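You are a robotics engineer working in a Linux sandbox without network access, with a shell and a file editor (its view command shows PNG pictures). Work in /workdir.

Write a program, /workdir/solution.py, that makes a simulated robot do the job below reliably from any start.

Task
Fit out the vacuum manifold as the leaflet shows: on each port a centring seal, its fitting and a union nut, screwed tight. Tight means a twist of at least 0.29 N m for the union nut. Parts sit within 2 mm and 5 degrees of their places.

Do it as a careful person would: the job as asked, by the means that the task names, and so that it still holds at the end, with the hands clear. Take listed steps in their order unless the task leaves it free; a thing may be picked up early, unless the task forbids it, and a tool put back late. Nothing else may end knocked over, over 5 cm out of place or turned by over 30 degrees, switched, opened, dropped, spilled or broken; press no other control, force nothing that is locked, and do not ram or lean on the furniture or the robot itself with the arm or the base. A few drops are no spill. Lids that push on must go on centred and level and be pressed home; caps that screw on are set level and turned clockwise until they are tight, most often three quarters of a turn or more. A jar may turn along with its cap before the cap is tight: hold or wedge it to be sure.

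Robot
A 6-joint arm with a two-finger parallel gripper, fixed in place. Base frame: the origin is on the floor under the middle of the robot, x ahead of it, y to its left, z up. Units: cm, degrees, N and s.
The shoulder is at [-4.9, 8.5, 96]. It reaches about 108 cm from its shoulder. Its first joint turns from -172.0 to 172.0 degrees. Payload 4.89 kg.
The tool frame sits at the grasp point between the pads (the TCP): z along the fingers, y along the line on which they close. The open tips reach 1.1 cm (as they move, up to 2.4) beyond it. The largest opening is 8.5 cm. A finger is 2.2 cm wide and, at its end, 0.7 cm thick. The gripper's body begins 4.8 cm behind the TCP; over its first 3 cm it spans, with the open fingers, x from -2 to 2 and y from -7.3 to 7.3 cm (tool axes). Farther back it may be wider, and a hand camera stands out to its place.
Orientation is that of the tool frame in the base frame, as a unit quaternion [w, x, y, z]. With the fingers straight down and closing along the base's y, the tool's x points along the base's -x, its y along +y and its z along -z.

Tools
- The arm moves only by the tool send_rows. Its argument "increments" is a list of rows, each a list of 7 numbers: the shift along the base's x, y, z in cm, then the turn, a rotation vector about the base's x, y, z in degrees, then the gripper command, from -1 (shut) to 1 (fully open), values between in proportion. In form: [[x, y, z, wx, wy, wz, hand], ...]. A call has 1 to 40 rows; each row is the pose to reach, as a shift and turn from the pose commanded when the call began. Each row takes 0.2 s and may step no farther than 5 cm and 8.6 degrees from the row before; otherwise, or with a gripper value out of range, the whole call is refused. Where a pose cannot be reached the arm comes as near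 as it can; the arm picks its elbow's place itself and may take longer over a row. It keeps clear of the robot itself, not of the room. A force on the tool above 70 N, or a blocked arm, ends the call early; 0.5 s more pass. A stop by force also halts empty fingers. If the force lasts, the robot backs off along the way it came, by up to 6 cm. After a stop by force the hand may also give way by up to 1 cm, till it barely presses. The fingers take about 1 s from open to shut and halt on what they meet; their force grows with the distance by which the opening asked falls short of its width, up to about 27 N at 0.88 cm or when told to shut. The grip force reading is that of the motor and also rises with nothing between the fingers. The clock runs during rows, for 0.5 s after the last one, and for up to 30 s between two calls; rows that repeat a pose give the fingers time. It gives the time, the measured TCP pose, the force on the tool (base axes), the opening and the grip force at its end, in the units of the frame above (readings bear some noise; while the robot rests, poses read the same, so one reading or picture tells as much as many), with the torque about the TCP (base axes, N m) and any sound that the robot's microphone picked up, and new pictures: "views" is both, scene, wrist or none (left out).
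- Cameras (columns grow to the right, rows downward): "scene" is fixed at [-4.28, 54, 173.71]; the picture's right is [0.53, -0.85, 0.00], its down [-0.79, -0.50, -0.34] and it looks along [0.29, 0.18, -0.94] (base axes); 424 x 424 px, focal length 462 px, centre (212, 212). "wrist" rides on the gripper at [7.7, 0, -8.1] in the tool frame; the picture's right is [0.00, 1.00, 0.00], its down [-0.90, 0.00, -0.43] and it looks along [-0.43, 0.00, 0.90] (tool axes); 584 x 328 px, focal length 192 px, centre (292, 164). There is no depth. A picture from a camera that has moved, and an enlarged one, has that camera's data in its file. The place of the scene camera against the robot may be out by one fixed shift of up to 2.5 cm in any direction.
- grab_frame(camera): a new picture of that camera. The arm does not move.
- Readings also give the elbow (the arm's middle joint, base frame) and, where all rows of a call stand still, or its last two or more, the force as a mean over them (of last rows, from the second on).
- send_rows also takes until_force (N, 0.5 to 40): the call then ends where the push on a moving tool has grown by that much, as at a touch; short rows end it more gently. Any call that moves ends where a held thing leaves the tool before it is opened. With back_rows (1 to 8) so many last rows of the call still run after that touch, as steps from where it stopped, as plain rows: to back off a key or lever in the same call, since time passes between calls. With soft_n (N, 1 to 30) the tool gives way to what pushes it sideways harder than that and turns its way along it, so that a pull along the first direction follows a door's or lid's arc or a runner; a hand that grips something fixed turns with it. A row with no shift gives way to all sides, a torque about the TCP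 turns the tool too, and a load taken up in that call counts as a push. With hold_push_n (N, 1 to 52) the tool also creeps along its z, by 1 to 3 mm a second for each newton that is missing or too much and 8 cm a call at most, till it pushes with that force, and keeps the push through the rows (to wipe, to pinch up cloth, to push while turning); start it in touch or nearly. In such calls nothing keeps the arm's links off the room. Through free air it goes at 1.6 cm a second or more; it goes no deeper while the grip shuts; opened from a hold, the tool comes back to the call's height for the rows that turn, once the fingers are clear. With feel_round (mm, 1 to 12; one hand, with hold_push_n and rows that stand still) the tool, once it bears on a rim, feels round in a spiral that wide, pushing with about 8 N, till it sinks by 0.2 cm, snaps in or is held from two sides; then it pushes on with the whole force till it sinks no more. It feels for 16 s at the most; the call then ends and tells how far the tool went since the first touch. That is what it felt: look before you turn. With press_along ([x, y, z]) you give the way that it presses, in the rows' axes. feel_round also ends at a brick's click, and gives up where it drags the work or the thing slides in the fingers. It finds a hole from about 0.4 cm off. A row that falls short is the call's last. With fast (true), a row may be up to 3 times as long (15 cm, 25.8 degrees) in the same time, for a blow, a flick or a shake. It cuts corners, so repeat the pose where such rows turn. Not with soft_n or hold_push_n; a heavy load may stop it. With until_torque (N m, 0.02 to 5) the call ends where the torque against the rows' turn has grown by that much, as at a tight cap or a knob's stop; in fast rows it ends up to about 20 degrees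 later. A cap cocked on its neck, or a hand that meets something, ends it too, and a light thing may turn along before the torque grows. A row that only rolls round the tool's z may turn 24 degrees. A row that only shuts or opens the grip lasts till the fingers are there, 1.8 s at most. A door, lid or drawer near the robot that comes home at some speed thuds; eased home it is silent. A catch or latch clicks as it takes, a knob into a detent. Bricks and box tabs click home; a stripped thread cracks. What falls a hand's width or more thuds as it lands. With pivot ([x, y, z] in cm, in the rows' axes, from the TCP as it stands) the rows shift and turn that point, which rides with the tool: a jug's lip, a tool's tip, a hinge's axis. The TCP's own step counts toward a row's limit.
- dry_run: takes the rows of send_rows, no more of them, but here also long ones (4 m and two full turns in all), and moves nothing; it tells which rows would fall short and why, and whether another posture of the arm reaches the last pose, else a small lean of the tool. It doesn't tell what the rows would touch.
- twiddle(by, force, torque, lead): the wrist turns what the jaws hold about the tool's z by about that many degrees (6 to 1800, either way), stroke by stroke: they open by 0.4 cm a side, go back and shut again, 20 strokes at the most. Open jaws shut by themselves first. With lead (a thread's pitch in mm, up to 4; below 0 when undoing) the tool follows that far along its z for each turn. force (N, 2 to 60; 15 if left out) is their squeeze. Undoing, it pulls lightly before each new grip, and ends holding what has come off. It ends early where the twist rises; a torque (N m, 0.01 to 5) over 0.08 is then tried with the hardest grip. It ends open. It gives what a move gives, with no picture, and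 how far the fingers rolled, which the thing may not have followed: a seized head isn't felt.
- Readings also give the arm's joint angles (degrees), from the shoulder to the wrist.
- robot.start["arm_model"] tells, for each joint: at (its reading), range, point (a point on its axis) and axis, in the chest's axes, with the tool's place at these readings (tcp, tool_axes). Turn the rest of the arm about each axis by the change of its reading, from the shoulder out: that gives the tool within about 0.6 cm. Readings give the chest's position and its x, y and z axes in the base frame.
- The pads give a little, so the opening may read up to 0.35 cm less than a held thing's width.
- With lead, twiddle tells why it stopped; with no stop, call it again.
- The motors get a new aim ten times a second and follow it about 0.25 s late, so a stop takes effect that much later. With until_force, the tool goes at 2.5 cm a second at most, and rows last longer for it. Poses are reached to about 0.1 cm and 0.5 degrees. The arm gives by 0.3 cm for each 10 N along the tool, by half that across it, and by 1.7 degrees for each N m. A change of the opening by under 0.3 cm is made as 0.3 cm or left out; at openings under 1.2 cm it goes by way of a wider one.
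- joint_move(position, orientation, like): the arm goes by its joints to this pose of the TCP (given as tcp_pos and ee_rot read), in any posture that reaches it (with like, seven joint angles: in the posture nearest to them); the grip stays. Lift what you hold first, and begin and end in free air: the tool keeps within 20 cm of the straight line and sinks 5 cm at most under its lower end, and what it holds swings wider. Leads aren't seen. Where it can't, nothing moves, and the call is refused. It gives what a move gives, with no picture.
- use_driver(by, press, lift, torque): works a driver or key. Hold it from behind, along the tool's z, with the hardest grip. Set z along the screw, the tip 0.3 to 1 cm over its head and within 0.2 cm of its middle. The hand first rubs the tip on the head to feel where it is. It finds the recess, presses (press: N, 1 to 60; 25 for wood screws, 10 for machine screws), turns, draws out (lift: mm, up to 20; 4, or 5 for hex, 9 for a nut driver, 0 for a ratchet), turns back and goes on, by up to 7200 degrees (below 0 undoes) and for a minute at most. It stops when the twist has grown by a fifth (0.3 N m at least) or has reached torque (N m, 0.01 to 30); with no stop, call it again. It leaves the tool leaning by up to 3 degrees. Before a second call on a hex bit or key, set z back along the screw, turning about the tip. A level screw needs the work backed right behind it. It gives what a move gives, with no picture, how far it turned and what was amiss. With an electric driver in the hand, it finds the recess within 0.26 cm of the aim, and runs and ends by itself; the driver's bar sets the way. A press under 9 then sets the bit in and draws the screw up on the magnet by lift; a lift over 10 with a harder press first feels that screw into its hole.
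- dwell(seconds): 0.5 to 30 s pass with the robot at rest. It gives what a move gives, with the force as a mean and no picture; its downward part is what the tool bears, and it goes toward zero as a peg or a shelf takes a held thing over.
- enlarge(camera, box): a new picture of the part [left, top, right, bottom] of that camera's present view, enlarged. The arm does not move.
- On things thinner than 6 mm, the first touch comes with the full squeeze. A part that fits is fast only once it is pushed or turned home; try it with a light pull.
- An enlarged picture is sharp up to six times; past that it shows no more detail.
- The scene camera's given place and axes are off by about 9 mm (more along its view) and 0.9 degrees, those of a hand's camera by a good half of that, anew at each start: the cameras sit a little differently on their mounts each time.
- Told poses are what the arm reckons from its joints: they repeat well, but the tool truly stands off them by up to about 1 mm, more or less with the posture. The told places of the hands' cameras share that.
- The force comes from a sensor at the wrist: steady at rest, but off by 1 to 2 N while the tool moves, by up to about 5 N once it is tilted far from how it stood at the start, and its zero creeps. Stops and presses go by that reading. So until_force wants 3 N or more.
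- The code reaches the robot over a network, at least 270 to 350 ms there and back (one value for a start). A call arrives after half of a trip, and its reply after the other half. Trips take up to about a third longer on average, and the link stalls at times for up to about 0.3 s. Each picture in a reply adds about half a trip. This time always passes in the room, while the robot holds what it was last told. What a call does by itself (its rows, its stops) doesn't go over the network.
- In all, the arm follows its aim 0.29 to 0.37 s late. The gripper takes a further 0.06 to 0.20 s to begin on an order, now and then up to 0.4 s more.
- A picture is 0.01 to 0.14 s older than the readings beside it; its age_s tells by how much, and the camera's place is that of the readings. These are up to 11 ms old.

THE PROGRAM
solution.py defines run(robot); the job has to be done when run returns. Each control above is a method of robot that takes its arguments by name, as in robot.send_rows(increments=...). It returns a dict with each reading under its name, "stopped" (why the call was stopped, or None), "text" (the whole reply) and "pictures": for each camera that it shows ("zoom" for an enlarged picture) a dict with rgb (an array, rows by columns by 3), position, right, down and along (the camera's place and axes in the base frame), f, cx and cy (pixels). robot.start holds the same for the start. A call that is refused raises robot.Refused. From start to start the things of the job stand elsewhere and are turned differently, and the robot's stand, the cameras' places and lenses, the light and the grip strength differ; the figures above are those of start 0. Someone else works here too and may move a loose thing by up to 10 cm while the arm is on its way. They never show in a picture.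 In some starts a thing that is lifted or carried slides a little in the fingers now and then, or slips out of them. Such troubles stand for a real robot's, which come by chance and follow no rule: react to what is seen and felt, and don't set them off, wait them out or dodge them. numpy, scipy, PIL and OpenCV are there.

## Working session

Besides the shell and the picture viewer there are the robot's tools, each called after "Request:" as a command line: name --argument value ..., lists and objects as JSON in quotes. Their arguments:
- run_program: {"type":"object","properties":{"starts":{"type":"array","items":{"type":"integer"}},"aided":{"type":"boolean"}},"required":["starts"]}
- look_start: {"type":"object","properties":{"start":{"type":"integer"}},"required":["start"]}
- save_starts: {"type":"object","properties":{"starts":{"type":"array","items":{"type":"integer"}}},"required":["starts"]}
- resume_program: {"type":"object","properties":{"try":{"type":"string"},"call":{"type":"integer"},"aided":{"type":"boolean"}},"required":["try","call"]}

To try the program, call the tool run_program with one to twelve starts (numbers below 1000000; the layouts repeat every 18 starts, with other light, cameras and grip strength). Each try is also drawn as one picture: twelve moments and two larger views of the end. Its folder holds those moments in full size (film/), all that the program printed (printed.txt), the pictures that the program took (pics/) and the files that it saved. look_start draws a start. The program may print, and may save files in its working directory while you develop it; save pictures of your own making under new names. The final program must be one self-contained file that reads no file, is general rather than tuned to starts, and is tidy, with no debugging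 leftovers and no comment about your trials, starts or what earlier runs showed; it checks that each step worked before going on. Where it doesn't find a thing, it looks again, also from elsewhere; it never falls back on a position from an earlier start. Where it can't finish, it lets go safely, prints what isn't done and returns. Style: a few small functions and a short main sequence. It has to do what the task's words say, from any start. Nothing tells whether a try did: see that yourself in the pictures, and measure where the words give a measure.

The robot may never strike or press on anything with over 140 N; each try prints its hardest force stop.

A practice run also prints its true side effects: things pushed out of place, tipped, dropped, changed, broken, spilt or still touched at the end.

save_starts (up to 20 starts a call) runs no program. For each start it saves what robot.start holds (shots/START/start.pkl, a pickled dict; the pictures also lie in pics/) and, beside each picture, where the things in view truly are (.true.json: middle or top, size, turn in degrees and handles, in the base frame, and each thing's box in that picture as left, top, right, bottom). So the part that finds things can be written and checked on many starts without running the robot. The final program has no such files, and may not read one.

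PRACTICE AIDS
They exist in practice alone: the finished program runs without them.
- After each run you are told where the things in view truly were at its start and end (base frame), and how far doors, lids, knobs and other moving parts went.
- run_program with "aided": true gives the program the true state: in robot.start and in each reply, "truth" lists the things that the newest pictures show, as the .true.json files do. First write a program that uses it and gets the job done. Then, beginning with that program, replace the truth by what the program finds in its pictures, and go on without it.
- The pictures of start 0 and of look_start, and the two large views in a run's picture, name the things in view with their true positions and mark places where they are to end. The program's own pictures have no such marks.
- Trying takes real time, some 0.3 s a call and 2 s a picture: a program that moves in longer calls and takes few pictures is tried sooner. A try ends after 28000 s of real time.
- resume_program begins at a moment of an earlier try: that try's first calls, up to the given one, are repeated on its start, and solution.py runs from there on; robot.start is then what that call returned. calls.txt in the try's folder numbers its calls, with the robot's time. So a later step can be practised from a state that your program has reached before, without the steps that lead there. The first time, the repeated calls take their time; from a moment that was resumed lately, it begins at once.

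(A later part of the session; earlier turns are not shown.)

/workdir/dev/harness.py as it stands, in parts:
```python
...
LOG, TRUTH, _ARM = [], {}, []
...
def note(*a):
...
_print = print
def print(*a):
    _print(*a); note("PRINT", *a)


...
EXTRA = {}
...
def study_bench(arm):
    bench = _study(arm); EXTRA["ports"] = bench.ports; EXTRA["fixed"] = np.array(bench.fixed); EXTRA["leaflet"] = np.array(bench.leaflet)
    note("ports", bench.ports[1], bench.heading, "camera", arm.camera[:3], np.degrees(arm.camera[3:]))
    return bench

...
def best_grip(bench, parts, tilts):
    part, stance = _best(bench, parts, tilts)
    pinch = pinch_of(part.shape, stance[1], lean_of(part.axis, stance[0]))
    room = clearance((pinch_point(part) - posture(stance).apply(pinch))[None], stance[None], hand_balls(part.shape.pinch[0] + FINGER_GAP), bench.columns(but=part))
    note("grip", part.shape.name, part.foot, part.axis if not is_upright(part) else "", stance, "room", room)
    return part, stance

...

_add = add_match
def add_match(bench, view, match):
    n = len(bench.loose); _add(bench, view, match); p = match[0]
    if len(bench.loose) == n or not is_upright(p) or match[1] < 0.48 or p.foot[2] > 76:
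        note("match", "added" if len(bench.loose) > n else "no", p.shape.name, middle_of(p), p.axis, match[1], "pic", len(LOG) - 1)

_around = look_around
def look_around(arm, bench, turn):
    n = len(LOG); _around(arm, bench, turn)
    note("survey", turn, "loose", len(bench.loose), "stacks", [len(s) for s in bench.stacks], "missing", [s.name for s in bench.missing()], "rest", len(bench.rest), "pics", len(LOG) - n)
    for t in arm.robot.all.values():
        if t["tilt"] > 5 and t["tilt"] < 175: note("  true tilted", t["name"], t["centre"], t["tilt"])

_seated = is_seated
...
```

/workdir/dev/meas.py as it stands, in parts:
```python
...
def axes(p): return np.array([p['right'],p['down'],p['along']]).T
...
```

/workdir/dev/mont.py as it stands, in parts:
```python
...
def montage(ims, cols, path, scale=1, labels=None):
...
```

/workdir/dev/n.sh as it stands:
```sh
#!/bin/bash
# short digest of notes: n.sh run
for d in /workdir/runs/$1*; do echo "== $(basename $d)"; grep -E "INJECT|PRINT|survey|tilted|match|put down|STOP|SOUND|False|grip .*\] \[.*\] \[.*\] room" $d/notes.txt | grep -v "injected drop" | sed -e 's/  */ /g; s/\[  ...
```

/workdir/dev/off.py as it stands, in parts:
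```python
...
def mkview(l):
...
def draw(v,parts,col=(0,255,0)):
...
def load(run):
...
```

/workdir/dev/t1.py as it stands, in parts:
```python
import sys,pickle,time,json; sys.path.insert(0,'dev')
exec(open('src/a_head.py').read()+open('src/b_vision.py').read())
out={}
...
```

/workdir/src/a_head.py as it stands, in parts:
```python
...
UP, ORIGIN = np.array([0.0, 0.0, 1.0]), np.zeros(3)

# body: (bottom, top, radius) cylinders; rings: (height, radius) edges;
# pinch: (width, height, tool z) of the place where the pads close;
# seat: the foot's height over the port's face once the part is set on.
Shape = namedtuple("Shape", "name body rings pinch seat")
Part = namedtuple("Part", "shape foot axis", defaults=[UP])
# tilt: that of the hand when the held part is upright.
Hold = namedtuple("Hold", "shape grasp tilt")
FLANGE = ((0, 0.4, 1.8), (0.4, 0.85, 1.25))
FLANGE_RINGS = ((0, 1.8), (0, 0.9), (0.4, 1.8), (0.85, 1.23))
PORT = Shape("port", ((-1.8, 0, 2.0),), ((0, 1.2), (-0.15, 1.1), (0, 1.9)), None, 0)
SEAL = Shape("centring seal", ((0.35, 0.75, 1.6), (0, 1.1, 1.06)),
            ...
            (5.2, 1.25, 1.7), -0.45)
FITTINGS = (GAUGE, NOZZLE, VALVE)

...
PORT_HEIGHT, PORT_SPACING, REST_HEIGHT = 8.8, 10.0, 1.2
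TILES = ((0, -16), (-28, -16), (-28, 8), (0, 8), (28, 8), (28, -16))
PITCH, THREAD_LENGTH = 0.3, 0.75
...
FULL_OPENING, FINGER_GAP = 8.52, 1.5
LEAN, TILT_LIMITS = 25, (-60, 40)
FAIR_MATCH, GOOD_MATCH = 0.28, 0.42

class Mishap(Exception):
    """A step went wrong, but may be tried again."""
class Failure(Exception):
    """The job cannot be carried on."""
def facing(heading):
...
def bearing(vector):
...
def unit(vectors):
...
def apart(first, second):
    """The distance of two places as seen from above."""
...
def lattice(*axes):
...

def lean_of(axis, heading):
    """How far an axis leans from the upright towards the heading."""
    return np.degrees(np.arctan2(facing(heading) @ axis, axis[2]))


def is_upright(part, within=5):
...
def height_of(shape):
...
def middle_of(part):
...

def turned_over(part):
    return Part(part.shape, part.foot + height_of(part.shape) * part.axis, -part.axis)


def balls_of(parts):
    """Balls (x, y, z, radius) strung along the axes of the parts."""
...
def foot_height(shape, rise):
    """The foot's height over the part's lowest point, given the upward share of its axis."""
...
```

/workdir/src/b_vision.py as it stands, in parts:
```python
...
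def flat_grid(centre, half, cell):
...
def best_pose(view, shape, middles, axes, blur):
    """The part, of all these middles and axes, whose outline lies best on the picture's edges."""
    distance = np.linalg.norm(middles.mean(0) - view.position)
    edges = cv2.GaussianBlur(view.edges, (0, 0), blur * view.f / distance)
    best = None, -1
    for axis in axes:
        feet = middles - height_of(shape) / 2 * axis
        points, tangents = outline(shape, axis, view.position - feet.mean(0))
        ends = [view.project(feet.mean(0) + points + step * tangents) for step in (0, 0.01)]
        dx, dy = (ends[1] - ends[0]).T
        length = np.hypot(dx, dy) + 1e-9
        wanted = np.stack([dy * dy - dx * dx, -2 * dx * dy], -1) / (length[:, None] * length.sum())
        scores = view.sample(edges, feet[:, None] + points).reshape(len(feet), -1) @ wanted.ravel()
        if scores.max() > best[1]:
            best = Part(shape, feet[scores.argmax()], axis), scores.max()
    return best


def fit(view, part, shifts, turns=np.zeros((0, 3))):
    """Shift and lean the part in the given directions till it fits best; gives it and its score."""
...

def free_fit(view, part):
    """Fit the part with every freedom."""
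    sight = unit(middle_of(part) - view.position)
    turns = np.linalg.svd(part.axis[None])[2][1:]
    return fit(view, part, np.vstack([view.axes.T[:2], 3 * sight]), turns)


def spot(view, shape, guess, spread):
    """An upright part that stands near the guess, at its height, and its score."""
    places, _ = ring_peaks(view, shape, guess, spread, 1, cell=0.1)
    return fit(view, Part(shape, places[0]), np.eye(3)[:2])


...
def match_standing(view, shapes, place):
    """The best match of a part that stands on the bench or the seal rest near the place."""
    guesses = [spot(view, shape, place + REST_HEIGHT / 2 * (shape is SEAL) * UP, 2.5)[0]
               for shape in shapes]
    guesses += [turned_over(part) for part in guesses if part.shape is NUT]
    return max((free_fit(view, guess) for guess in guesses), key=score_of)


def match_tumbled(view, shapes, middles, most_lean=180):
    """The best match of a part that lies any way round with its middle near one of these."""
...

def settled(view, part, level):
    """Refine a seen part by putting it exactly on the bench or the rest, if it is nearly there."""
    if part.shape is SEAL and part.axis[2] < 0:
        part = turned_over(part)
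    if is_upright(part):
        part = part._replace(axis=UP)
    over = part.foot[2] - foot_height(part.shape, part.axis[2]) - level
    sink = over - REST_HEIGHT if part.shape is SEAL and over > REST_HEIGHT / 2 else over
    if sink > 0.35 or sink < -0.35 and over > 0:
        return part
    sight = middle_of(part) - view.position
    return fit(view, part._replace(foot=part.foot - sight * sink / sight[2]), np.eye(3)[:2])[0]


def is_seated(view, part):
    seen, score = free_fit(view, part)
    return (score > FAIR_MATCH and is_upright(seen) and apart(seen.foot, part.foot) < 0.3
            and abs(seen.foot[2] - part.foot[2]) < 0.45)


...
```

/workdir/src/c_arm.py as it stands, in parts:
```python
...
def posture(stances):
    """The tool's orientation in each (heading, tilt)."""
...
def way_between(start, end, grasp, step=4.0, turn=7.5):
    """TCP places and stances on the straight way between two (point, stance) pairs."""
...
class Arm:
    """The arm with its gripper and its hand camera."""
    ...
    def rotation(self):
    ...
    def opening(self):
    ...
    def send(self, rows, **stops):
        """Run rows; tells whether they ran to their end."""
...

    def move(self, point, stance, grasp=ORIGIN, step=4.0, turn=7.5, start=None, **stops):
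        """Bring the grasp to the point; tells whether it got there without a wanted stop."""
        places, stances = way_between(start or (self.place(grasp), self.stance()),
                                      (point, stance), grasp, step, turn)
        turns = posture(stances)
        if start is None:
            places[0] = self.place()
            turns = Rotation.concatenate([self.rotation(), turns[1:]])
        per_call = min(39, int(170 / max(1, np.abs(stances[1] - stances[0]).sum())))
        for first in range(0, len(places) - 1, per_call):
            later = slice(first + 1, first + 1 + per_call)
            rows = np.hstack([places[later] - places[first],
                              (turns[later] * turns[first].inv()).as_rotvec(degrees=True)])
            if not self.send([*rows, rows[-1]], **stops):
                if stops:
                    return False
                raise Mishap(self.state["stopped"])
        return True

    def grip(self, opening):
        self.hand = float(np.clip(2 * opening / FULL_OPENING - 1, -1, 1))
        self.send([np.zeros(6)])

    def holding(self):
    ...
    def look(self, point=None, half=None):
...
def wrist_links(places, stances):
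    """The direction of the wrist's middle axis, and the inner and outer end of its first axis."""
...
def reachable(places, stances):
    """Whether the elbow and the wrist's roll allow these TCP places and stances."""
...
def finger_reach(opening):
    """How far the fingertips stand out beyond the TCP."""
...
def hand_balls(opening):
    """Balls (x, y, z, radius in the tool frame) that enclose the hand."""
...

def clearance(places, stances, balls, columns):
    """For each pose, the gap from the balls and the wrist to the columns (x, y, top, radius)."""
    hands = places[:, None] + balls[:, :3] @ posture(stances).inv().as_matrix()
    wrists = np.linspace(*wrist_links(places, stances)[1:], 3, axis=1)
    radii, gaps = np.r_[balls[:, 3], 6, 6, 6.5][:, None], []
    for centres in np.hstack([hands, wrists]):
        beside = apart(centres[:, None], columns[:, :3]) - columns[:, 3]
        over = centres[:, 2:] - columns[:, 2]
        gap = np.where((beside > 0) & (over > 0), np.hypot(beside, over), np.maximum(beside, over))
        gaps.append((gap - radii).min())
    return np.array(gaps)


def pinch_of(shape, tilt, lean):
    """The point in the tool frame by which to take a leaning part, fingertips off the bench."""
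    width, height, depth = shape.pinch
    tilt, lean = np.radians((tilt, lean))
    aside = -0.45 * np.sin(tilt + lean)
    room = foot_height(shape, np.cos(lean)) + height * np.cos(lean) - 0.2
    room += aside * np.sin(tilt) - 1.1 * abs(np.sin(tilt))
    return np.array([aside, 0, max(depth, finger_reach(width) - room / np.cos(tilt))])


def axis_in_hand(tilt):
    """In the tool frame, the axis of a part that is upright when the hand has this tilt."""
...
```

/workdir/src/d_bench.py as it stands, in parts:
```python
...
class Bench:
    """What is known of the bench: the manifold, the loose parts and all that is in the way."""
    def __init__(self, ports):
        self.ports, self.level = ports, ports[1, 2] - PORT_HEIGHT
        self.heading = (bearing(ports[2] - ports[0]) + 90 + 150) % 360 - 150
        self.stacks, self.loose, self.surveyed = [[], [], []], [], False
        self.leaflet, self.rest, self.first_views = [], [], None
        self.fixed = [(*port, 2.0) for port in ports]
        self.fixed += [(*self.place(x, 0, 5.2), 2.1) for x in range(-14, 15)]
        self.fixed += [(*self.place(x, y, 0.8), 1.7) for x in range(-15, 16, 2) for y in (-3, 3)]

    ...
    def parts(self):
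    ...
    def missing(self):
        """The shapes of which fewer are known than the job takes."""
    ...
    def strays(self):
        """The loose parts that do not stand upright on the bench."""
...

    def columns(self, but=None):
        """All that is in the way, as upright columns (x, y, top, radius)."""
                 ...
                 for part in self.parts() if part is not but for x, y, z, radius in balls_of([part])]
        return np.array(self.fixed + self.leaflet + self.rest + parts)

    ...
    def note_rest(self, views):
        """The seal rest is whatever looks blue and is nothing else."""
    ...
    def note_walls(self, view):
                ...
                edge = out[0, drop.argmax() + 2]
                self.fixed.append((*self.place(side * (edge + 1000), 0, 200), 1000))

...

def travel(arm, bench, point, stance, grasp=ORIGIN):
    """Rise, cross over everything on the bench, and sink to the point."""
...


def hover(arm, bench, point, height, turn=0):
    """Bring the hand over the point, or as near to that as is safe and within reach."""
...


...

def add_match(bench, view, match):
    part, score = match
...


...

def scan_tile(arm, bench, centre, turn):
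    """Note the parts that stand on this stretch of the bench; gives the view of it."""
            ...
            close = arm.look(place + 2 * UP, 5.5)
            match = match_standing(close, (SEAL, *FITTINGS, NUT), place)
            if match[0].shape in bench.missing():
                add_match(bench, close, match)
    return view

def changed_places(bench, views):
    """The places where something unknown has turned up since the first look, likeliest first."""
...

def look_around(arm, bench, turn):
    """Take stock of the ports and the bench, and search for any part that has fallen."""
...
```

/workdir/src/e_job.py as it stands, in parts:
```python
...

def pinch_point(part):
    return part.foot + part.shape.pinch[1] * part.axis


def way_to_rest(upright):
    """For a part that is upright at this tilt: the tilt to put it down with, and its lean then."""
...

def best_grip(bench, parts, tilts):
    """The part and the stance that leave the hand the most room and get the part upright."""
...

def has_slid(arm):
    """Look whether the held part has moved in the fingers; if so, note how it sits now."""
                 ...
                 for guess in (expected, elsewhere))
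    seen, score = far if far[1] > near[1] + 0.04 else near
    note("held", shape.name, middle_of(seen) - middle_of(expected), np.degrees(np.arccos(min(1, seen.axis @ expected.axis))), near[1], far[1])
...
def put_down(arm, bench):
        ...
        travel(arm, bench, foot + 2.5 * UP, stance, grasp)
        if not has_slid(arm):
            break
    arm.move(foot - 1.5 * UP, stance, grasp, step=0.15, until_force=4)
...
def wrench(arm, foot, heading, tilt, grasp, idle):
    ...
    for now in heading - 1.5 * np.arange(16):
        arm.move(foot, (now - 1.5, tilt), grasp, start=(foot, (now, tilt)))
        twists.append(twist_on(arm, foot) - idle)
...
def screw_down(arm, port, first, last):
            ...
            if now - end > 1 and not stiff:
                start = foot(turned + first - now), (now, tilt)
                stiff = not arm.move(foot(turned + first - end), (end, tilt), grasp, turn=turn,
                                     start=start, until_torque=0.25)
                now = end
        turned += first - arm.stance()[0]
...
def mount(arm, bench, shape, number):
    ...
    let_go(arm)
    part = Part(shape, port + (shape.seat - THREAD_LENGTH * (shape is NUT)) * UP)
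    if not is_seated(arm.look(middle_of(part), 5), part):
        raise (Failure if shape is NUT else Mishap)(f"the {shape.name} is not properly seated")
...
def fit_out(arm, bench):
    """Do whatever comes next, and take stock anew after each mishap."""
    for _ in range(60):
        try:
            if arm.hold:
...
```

```bash
cd /workdir; python - <<'E'
import re
def sub(s,a,b):
    assert a in s, a
    return s.replace(a,b,1)
def cut(s,a,b,new):
    i=s.index(a); j=s.index(b,i) if b else len(s)
    return s[:i]+new+s[j:]
s=open('src/a_head.py').read()
s=cut(s,"# body: (bottom","Part = named",'''# body: (bottom, top, radius) cylinders; rings: (height, radius) edges;
# pinch: (width, height, tool z) of the place where the pads close;
# seat: the foot's height over the port's face once the part is set on;
# warmth: the range of its colour; crispness: how strongly its edges show.
Shape = namedtuple("Shape", "name body rings pinch seat warmth crispness")
''')
s=cut(s,"PORT = Shape","FITTINGS =",'''BLUE, GREY, RED = (-1, -0.2), (-0.25, 0.45), (0.35, 1)
PORT = Shape("port", ((-1.8, 0, 2.0),), ((0, 1.2), (-0.15, 1.1), (0, 1.9)),
             (4.0, 0, 0), 0, GREY, 0.7)
SEAL = Shape("centring seal", ((0.35, 0.75, 1.6), (0, 1.1, 1.06)),
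             ((1.1, 0.83), (1.0, 1.07), (0.55, 1.6), (0.1, 1.07), (0, 0.83)),
             (3.2, 0.55, 1.95), -0.35, GREY, 0.7)
GAUGE = Shape("blue gauge head", FLANGE + ((0.85, 2.2, 0.9), (2.2, 6.5, 1.22), (6.5, 7.4, 0.6)),
              FLANGE_RINGS + ((2.25, 1.22), (4.4, 1.24), (4.8, 1.24), (6.38, 1.21), (7.32, 0.6)),
              (2.4, 4.8, 0), 0.4, BLUE, 0.53)
NOZZLE = Shape("hose nozzle", FLANGE + ((0.85, 5.4, 0.93),),
               FLANGE_RINGS + ((5.4, 0.53), (5.4, 0.95)), (1.85, 4.5, 0), 0.4, GREY, 0.55)
VALVE = Shape("red vent valve", FLANGE + ((0.85, 3.35, 1.03), (3.9, 5.6, 1.17)),
              FLANGE_RINGS + ((3.35, 1.03), (3.9, 1.17), (5.54, 1.17), (5.6, 0.25)),
              (2.2, 4.5, 0), 0.4, RED, 0.48)
NUT = Shape("union nut", ((0, 2.5, 2.58),),
            ((2.5, 1.4), (2.42, 1.33), (2.5, 2.45), (2.38, 2.55), (0, 2.55), (0, 2.1)),
            (5.2, 1.25, 1.7), -0.45, GREY, 0.56)
''')
s=sub(s,"FAIR_MATCH, GOOD_MATCH = 0.28, 0.42","FAIR_MATCH, GOOD_MATCH, SURE_MATCH = 0.5, 0.7, 0.92")
s=sub(s,"def turned_over(part):",'''def pinch_point(part):
    return part.foot + part.shape.pinch[1] * part.axis


def turned_over(part):''')
s=sub(s,"def turned_over(part):\n    return Part(part.shape, part.foot + height_of(part.shape) * part.axis, -part.axis)",
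'''def turned_to(part, axis):
    return Part(part.shape, middle_of(part) - height_of(part.shape) / 2 * axis, axis)''')
open('src/a_head.py','w').write(s)

s=open('src/b_vision.py').read()
s=sub(s,'''        wanted = np.stack([dy * dy - dx * dx, -2 * dx * dy], -1) / (length[:, None] * length.sum())
''','''        wanted = np.stack([dy * dy - dx * dx, -2 * dx * dy], -1) / length[:, None]
        wanted -= np.outer(length, wanted.sum(0)) / length.sum()  # mere stripes count for nothing
        wanted /= length.sum() * shape.crispness
''')
s=cut(s,"def free_fit(","def spot(",'''def free_fit(view, part, may_lean=True):
    """Fit the part with every freedom; a wrong colour halves its score."""
    shifts = np.vstack([view.axes.T[:2], 3 * unit(middle_of(part) - view.position)])
    part, score = fit(view, part, shifts, square_to(part.axis)[:2 * may_lean])
    skin = 0.4 * part.shape.pinch[0] * facing(np.arange(0, 360, 30))[:, :2] @ square_to(part.axis)
    warmth = np.median(view.warmth(pinch_point(part) + skin))
    return part, score if part.shape.warmth[0] < warmth < part.shape.warmth[1] else score / 2


''')
s=sub(s,"guesses += [turned_over(part) for part in guesses if part.shape is NUT]","guesses += [turned_to(part, -UP) for part in guesses if part.shape is NUT]")
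s=cut(s,"def settled(","def is_seated",'''def settled(view, part, score, level):
    """Stand a seen part level, and exactly on the bench or the rest, if it is nearly so."""
    if part.shape is SEAL and part.axis[2] < 0:
        part = turned_to(part, -part.axis)
    if abs(part.axis[2]) > 0.9:
        plain, plain_score = free_fit(view, turned_to(part, np.sign(part.axis[2]) * UP), False)
        part = plain if plain_score > score - 0.08 else part
    sink = part.foot[2] - foot_height(part.shape, part.axis[2]) - level
    if part.shape is SEAL and abs(sink - REST_HEIGHT) < 0.35:
        sink -= REST_HEIGHT
    if sink > 0.35:
        return part
    sight = middle_of(part) - view.position
    return fit(view, part._replace(foot=part.foot - sight * sink / sight[2]), np.eye(3)[:2])[0]


''')
open('src/b_vision.py','w').write(s)
s=open('src/a_head.py').read()
s=sub(s,"def lean_of(",'''def square_to(axis):
    """Two directions at right angles to the axis and to each other."""
    return np.linalg.svd(axis[None])[2][1:]


def lean_of(''')
open('src/a_head.py','w').write(s)

s=open('src/c_arm.py').read()
s=cut(s,"    def move(","    def grip(",'''    def follow(self, places, stances, from_here=True, **stops):
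        """Run through TCP places and stances; tells whether no wanted stop came in between."""
        turns = posture(stances)
        if from_here:
            places = np.vstack([self.place(), places[1:]])
            turns = Rotation.concatenate([self.rotation(), turns[1:]])
        per_call = min(39, int(170 / max(1, np.abs(np.diff(stances, axis=0)).sum(1).max())))
        for first in range(0, len(places) - 1, per_call):
            later = slice(first + 1, first + 1 + per_call)
            rows = np.hstack([places[later] - places[first],
                              (turns[later] * turns[first].inv()).as_rotvec(degrees=True)])
            if not self.send([*rows, rows[-1]], **stops):
                if stops:
                    return False
                raise Mishap(self.state["stopped"])
        return True

    def move(self, point, stance, grasp=ORIGIN, step=4.0, **stops):
        """Bring the grasp straight to the point."""
        start = self.place(grasp), self.stance()
        return self.follow(*way_between(start, (point, stance), grasp, step), **stops)

''')
s=cut(s,"def clearance(","def pinch_of",'''def gaps(places, stances, balls, columns):
    """Pose by pose, how far the balls and the wrist lie beside and over each column."""
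    hands = places[:, None] + balls[:, :3] @ posture(stances).inv().as_matrix()
    wrists = np.linspace(*wrist_links(places, stances)[1:], 3, axis=1)
    for centres in np.hstack([hands, wrists]):
        yield (apart(centres[:, None], columns[:, :3]) - columns[:, 3],
               centres[:, 2:] - columns[:, 2], np.r_[balls[:, 3], 6, 6, 6.5][:, None])


def clearance(*layout):
    """For each pose, the least gap to the columns (x, y, top, radius)."""
    return np.array([(np.where(np.minimum(beside, over) > 0, np.hypot(beside, over),
                               np.maximum(beside, over)) - radii).min()
                     for beside, over, radii in gaps(*layout)])


def lift_needed(*layout):
    """For each pose, how much higher it must be to pass over the columns near it."""
    return np.array([(radii + 0.6 - over)[beside < radii + 1.5].max()
                     for beside, over, radii in gaps(*layout)])


''')
open('src/c_arm.py','w').write(s)

s=open('src/d_bench.py').read()
s=sub(s,"self.leaflet, self.rest, self.first_views = [], [], None","self.walls, self.leaflet, self.rest, self.first_views = [], [], [], None\n        self.tried_grips = []")
s=sub(s,"self.fixed.append((*self.place(side * (edge + 1000), 0, 200), 1000))","self.walls.append((*self.place(side * (edge + 1000), 0, 200), 1000))")
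s=sub(s,"def columns(self, but=None):","def columns(self, but=None, walls=True):")
s=sub(s,"return np.array(self.fixed + self.leaflet + self.rest + parts)","return np.array(self.fixed + self.leaflet + self.rest + parts + self.walls * walls)")
s=sub(s,"    def columns(",'''    def seated(self, shape, number):
        """A part of this shape as it finally sits on that port."""
        return Part(shape, self.ports[number] + (shape.seat - THREAD_LENGTH * (shape is NUT)) * UP)

    def columns(''')
s=cut(s,"def travel(","def hover(",'''def arched(places, stances, balls, columns, step):
    """The same way, raised into one arch over the columns, from its start to its end."""
    heights = places[:, 2] + lift_needed(places, stances, balls, columns)
    heights[[0, -1]] = np.maximum(heights[[0, -1]], places[[0, -1], 2])
    heights = np.minimum(np.maximum.accumulate(heights), np.maximum.accumulate(heights[::-1])[::-1])
    index = np.arange(len(heights))
    heights = (heights - step * np.maximum(np.abs(index - index[:, None]) - 1, 0)).max(1)
    arch = list(zip(np.c_[places[:, :2], heights], stances))
    ways = [way_between((places[0], stances[0]), arch[0], ORIGIN, step), zip(*arch),
            way_between(arch[-1], (places[-1], stances[-1]), ORIGIN, step)]
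    return [np.vstack(pieces) for pieces in zip(*ways)]


def travel(arm, bench, point, stance, grasp=ORIGIN):
    """Cross the bench to the point: low with a part in the hand, else well above it all."""
    balls, step, floor = hand_balls(arm.opening()), 3.0, bench.level + 8
    if arm.hold:
        held = Part(arm.hold.shape, arm.hold.grasp, axis_in_hand(arm.hold.tilt))
        balls, step, floor = np.vstack([balls, balls_of([held])]), 2.0, bench.level + 0.7
    columns = np.vstack([bench.columns(walls=False), (*point[:2], floor, 500)])
    start, end, hub = (arm.place(grasp), arm.stance()), (point, stance), bench.place(0, -14, 10)
    options = []
    for route in ([start, end], [start, (hub, start[1]), (hub, stance), end]):
        legs = [way_between(*leg, grasp, step) for leg in zip(route, route[1:])]
        way = arched(*map(np.vstack, zip(*legs)), balls, columns, step)
        room = clearance(*way, balls, bench.columns()) - 5 * ~reachable(*way)
        options.append((way, min(room.min(), 0.5) - 0.2 * len(options)))
    arm.follow(*max(options, key=score_of)[0])


''')
s=cut(s,"def add_match(","def scan_tile",'''def add_match(bench, view, part, score):
    if score > GOOD_MATCH and part.shape in bench.missing() and not any(
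            np.linalg.norm(middle_of(part) - middle_of(other)) < 1.5 for other in bench.loose):
        bench.loose.append(settled(view, part, score, bench.level))


def check_ports(arm, bench, turn):
    """Note what really sits on each unfinished port; gives the views of them by number."""
    hover(arm, bench, bench.ports[1], 13, turn)
    arm.grip(FULL_OPENING)
    views = {number: arm.look(port + 3 * UP, 6) for number, port in enumerate(bench.ports)
             if len(bench.stacks[number]) < 3}
    for number, view in views.items():
        stack = [bench.seated(shape, number) for shape in (SEAL, FITTINGS[number])]
        del stack[len(bench.stacks[number]) + 1:]
        while stack and not is_seated(view, stack[-1]):
            stack.pop()
        bench.stacks[number] = stack
    return views


''')
s=sub(s,'''            match = match_standing(close, (SEAL, *FITTINGS, NUT), place)
            if match[0].shape in bench.missing():
                add_match(bench, close, match)
''','''            add_match(bench, close, *match_standing(close, (SEAL, *FITTINGS, NUT), place))
''')
s=cut(s,"def look_around(",None,'''def searches(arm, bench, port_views, views, turn):
    """Look for a missing part on the ports and wherever the bench has changed; yields matches."""
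    for number, view in port_views.items():
        due = (SEAL, FITTINGS[number], NUT)[len(bench.stacks[number]):]
        if shapes := [shape for shape in due if shape in bench.missing()]:
            across = np.arange(-2, 2.1, 0.2)
            middles = bench.ports[number] + lattice(across, across, np.arange(0.5, 9, 1.2))
            yield view, *match_tumbled(view, shapes, middles, 40)
    for place in changed_places(bench, views)[:6]:
        hover(arm, bench, place, 14, turn)
        view = arm.look(place, 6.5)
        middles = flat_grid(place + 0.5 * UP, 3, 0.2).reshape(-1, 3)
        yield view, *match_tumbled(view, bench.missing(), middles)


def look_around(arm, bench, turn):
    """Take stock of the ports and the bench, and search for any part that has fallen."""
    bench.loose, doubtful = [], []
    port_views = check_ports(arm, bench, turn) if bench.first_views else {}
    views = [scan_tile(arm, bench, bench.place(*tile), turn) for tile in TILES]
    bench.first_views = bench.first_views or views
    matches = searches(arm, bench, port_views, views, turn)
    while bench.missing() and (match := next(matches, None)):
        if match[2] > SURE_MATCH:
            add_match(bench, *match)
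        doubtful.append(match)
    for match in sorted(doubtful, key=lambda match: -match[2]):
        add_match(bench, *match)
    bench.note_rest(views)


def survey(arm, bench):
    for turn in (0, 35, -35):
        look_around(arm, bench, turn)
        if bench.strays() or not bench.missing():
            bench.surveyed = True
            return
    raise Failure(f"a {bench.missing()[0].name} is nowhere to be seen")


''')
open('src/d_bench.py','w').write(s)

s=open('src/e_job.py').read()
s=cut(s,"def pinch_point(","def way_to_rest","")
s=cut(s,"def best_grip(","def has_slid",'''def as_gripped(part, heading):
    """The part as the fingers meet it: a lying one taken by its ends counts as an upright block."""
    if abs(part.axis @ facing(heading + 90)) < 0.9:
        return part
    length = height_of(part.shape)
    half = foot_height(part.shape, part.axis[2]) + length / 2 * part.axis[2]
    block = part.shape._replace(body=((0, 2 * half, length / 2),), rings=(), pinch=(length, half, 0))
    return Part(block, middle_of(part) - half * UP)


def grip_merit(bench, columns, part, stance):
    """High for a grip that leaves the hand room and gets the part upright; -inf if it won't do."""
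    (heading, tilt), gripped = stance, as_gripped(part, stance[0])
    across = abs(part.axis @ facing(heading + 90))
    askew = across if gripped is part else np.sqrt(1 - across ** 2)
    width, lean = gripped.shape.pinch[0], lean_of(gripped.axis, heading)
    pinch = pinch_of(gripped.shape, tilt, lean)
    place, stances = pinch_point(gripped) - posture([stance]).apply(pinch), stance[None]
    if (askew > 0.3 or pinch[2] > finger_reach(width) - 0.15
            or not (reachable(place, stances) and reachable(place + 12 * UP, stances))):
        return -np.inf
    room = clearance(place, stances, hand_balls(min(width + FINGER_GAP, FULL_OPENING)), columns)[0]
    lean_after = way_to_rest(tilt + lean)[1] if gripped is part else 100
    repeats = sum(apart(foot, part.foot) < 1.5 and np.linalg.norm(stance - earlier) < 30
                  for foot, earlier in bench.tried_grips)
    return (min(room, 1 + room / 2, 2, 8 * room) - 0.003 * abs(heading - bearing(part.foot))
            - 0.02 * abs(tilt) - 5 * askew - 0.03 * abs(lean_after) - 3 * repeats)


def best_grip(bench, parts, tilts):
    options = []
    for part in parts:
        columns = bench.columns(but=part)
        options += [((part, stance), grip_merit(bench, columns, part, stance))
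                    for stance in lattice(bearing(part.foot) + np.arange(-170, 171, 5), tilts)]
    best, merit = max(options, key=score_of)
    if merit == -np.inf:
        raise Failure(f"the {parts[0].shape.name} is out of reach")
    return best


def confirm(arm, bench, part):
    """Look at the part from close by; gives its exact pose."""
    view = arm.look(middle_of(part), 5.5)
    guess = spot(view, part.shape, part.foot, 1)[0] if is_upright(part) else part
    seen, score = free_fit(view, guess)
    note("confirm", part.shape.name, middle_of(seen) - middle_of(part), seen.axis, score)
    if score < FAIR_MATCH + 0.1 or seen.axis @ part.axis < 0.93:
        raise Mishap(f"the {part.shape.name} is no longer where it was")
    return settled(view, seen, score, bench.level)


def fetch(arm, bench, parts, tilts):
    """Take one of these parts."""
    part, stance = best_grip(bench, parts, tilts)
    (heading, tilt), gripped = stance, as_gripped(part, stance[0])
    pinch = pinch_of(gripped.shape, tilt, lean_of(gripped.axis, heading))
    arm.grip(gripped.shape.pinch[0] + FINGER_GAP)
    travel(arm, bench, pinch_point(gripped) + (height_of(gripped.shape) + 2) * UP, stance, pinch)
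    gripped = as_gripped(confirm(arm, bench, part), heading)
    shape, point, lean = gripped.shape, pinch_point(gripped), lean_of(gripped.axis, heading)
    pinch = pinch_of(shape, tilt, lean)
    bench.tried_grips.append((part.foot, stance))
    arm.move(np.r_[point[:2], arm.place(pinch)[2]], stance, pinch)
    if not arm.move(point, stance, pinch, step=0.5, until_force=5):
        if arm.place(pinch)[2] > point[2] + 0.5:
            raise Mishap(f"the hand met something on its way to the {shape.name}")
        arm.move(arm.place() + 0.1 * UP, stance)
    pinch = arm.rotation().inv().apply(point - arm.place()) * (1, 0, 1)
    arm.hold = Hold(shape, pinch - shape.pinch[1] * axis_in_hand(tilt + lean), tilt + lean)
    arm.grip(0)
    if not arm.holding():
        raise Mishap(f"the fingers missed the {shape.name}")
    bench.loose = [other for other in bench.loose if other is not part]
    bench.tried_grips.pop()


''')
s=sub(s,"seen, score = far if far[1] > near[1] + 0.04 else near","seen, score = far if far[1] > near[1] + 0.07 else near")
s=sub(s,"        if not has_slid(arm):\n            break","        if not shape.rings or not has_slid(arm):\n            break")
s=sub(s,"        arm.move(foot, (now - 1.5, tilt), grasp, start=(foot, (now, tilt)))","        arm.follow(*way_between((foot, (now, tilt)), (foot, (now - 1.5, tilt)), grasp), False)")
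s=sub(s,'''                start = foot(turned + first - now), (now, tilt)
                stiff = not arm.move(foot(turned + first - end), (end, tilt), grasp, turn=turn,
                                     start=start, until_torque=0.25)
''','''                ends = [(foot(turned + first - heading), (heading, tilt)) for heading in (now, end)]
                stiff = not arm.follow(*way_between(*ends, grasp, turn=turn), False, until_torque=0.25)
''')
s=sub(s,"    part = Part(shape, port + (shape.seat - THREAD_LENGTH * (shape is NUT)) * UP)\n","    part = bench.seated(shape, number)\n")
s=sub(s,"    for _ in range(60):\n        try:","    for _ in range(MOST_STEPS):\n        try:")
open('src/e_job.py','w').write(s)
s=open('src/a_head.py').read()
s=sub(s,"FAIR_MATCH,","MOST_STEPS = 40\nFAIR_MATCH,")
open('src/a_head.py','w').write(s)

s=open('dev/harness.py').read()
s=cut(s,"_add = add_match","_around =",'''_add = add_match
def add_match(bench, view, p, score):
    n = len(bench.loose); _add(bench, view, p, score); added = len(bench.loose) > n
    if added: p = bench.loose[-1]
    if (added and (not is_upright(p) or score < 0.85 or p.foot[2] > 76)) or (not added and score > 0.6 and p.shape in bench.missing() and all(apart(p.foot, q.foot) > 1.5 for q in bench.loose)):
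        note("match", "added" if added else "no", p.shape.name, middle_of(p), p.axis, score, "pic", view.index)

_view = Arm.view
def _view_indexed(self, picture, tcp):
    v = _view(self, picture, tcp); v.index = len(LOG) - 1; return v
Arm.view = _view_indexed

''')
s=cut(s,"    pinch = pinch_of(part.shape, stance[1]","    return part, stance",'''    g = as_gripped(part, stance[0]); pinch = pinch_of(g.shape, stance[1], lean_of(g.axis, stance[0]))
    room = clearance((pinch_point(g) - posture(stance).apply(pinch))[None], stance[None], hand_balls(g.shape.pinch[0] + FINGER_GAP), bench.columns(but=part))
    note("grip" if len(tilts) < 4 else "GRIP", part.shape.name, part.foot, "" if g is part else "endwise", stance, "room", room)
''')
s=sub(s,'EXTRA["leaflet"]','EXTRA["walls"] = bench.walls; EXTRA["leaflet"]')
s=sub(s,"    _print(*a); note(\"PRINT\", *a)","    note(\"PRINT\", *a)\n    if not str(a[0]).startswith(\"Taking\"): _print(*a)")
open('dev/harness.py','w').write(s)
E
sed -i 's/|grip \.\*\\] \\\[\.\*\\] \\\[\.\*\\] room"/|GRIP"/' dev/n.sh; cat dev/n.sh | grep -o 'grep -E "[^"]*"'
cat > dev/b4.py <<'E'
exec(open('/workdir/dev/off.py').read())
def bench_of(d):
    return Bench(d['extra']['ports'])
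ims=[]
for run,k,shapes,mode in(('018_start25',104,[VALVE,NOZZLE,GAUGE,SEAL,NUT],'b'),('018_start32',64,[VALVE,NOZZLE,GAUGE,SEAL,NUT],'b'),('018_start26',88,[VALVE,NOZZLE,GAUGE,SEAL,NUT],'p'),('018_start26',87,[VALVE,NOZZLE,GAUGE,SEAL,NUT],'p'),('018_start32',51,[VALVE,NOZZLE,GAUGE,SEAL,NUT],'p')):
    l=load(run)['log'][k]; v=mkview(l); across=np.arange(-2,2.1,.2)
    M=flat_grid(l['point']+0.5*UP,3,0.2).reshape(-1,3) if mode=='b' else l['point']-3*UP+lattice(across,across,np.arange(.5,9,1.2))
    R=[match_tumbled(v,[S],M,180 if mode=='b' else 40) for S in shapes]
    print(run,k,[(p.shape.name[-5:],round(float(s),2),round(lean(p))) for p,s in R])
    ims.append(draw(v,[max(R,key=score_of)[0]]))
for run,k in(('018_start23',29),('018_start25',52),('018_start26',30),('018_start23',156)):
    l=load(run)['log'][k]; v=mkview(l); p,s=match_standing(v,(SEAL,*FITTINGS,NUT),l['point']-2*UP); q=settled(v,p,s,74.04); print(run,k,p.shape.name,round(s,2),lean(p).round(),lean(q).round(),q.foot)
montage(ims,3,'/tmp/v/a.png',0.8)
E
python dev/b4.py; python dev/b1.py confirm held_pose inspect | cut -c1-70,150-
```

```text
grep -E "INJECT|PRINT|survey|tilted|match|put down|STOP|SOUND|False|GRIP"
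018_start25 104 [('valve', 0.9, 97), ('ozzle', 0.61, 88), (' head', 0.29, 18), (' seal', 0.43, 153), ('n nut', 0.7, 103)]
018_start32 64 [('valve', 0.14, 103), ('ozzle', 0.54, 103), (' head', 0.11, 141), (' seal', 0.17, 143), ('n nut', 0.33, 107)]
018_start26 88 [('valve', 0.43, 27), ('ozzle', 0.86, 23), (' head', 0.41, 19), (' seal', 1.07, 1), ('n nut', 0.61, 21)]
018_start26 87 [('valve', 0.47, 14), ('ozzle', 0.88, 11), (' head', 0.53, 14), (' seal', 1.06, 1), ('n nut', 0.61, 45)]
018_start32 51 [('valve', 0.33, 22), ('ozzle', 0.63, 9), (' head', 0.46, 12), (' seal', 0.59, 21), ('n nut', 0.45, 35)]
018_start23 29 union nut 1.13 12.0 0.0 [42.02 78.82 74.04]
018_start25 52 union nut 1.1 1.0 0.0 [56.49 22.54 74.04]
018_start26 30 union nut 1.15 12.0 12.0 [35.43 76.51 74.59]
018_start23 156 centring seal 0.93 18.0 18.0 [-0.01 53.24 74.36]
confirm 0.11309570808933206
centring seal    22 xy max 0.14 score [0.98 1.03] | free xy [0.06 0.17
blue gauge head  10 xy max 0.09 score [1.04 1.12] | free xy [0.07 0.1 
hose nozzle      10 xy max 0.09 score [1.03 1.08] | free xy [0.07 0.1 
red vent valve   9 xy max 0.12 score [1.02 1.09] | free xy [0.07 0.09]
union nut        22 xy max 0.13 score [0.97 1.06] | free xy [0.07 0.14
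held_pose 0.11059845156139797
centring seal    22 xy max 0.1 score [0.81 0.87] | free xy [0.1  0.23]
blue gauge head  10 xy max 0.11 score [0.78 0.85] | free xy [0.06 0.13
hose nozzle      10 xy max 0.16 score [0.83 0.96] | free xy [0.15 0.22
red vent valve   8 xy max 0.12 score [0.88 0.91] | free xy [0.08 0.14]
union nut        22 xy max 0.21 score [0.62 0.87] | free xy [0.08 0.16
inspect 0.10843649506568909
centring seal    22 xy max 0.8 score [0.22 1.11] | free xy [0.06 2.1 ]
blue gauge head  10 xy max 0.14 score [1.03 1.11] | free xy [0.1  0.16
hose nozzle      9 xy max 0.09 score [1.01 1.06] | free xy [0.08 0.12]
red vent valve   8 xy max 0.11 score [0.99 1.1 ] | free xy [0.09 0.15]
union nut        15 xy max 0.13 score [0.63 0.71] | free xy [0.06 0.18
```

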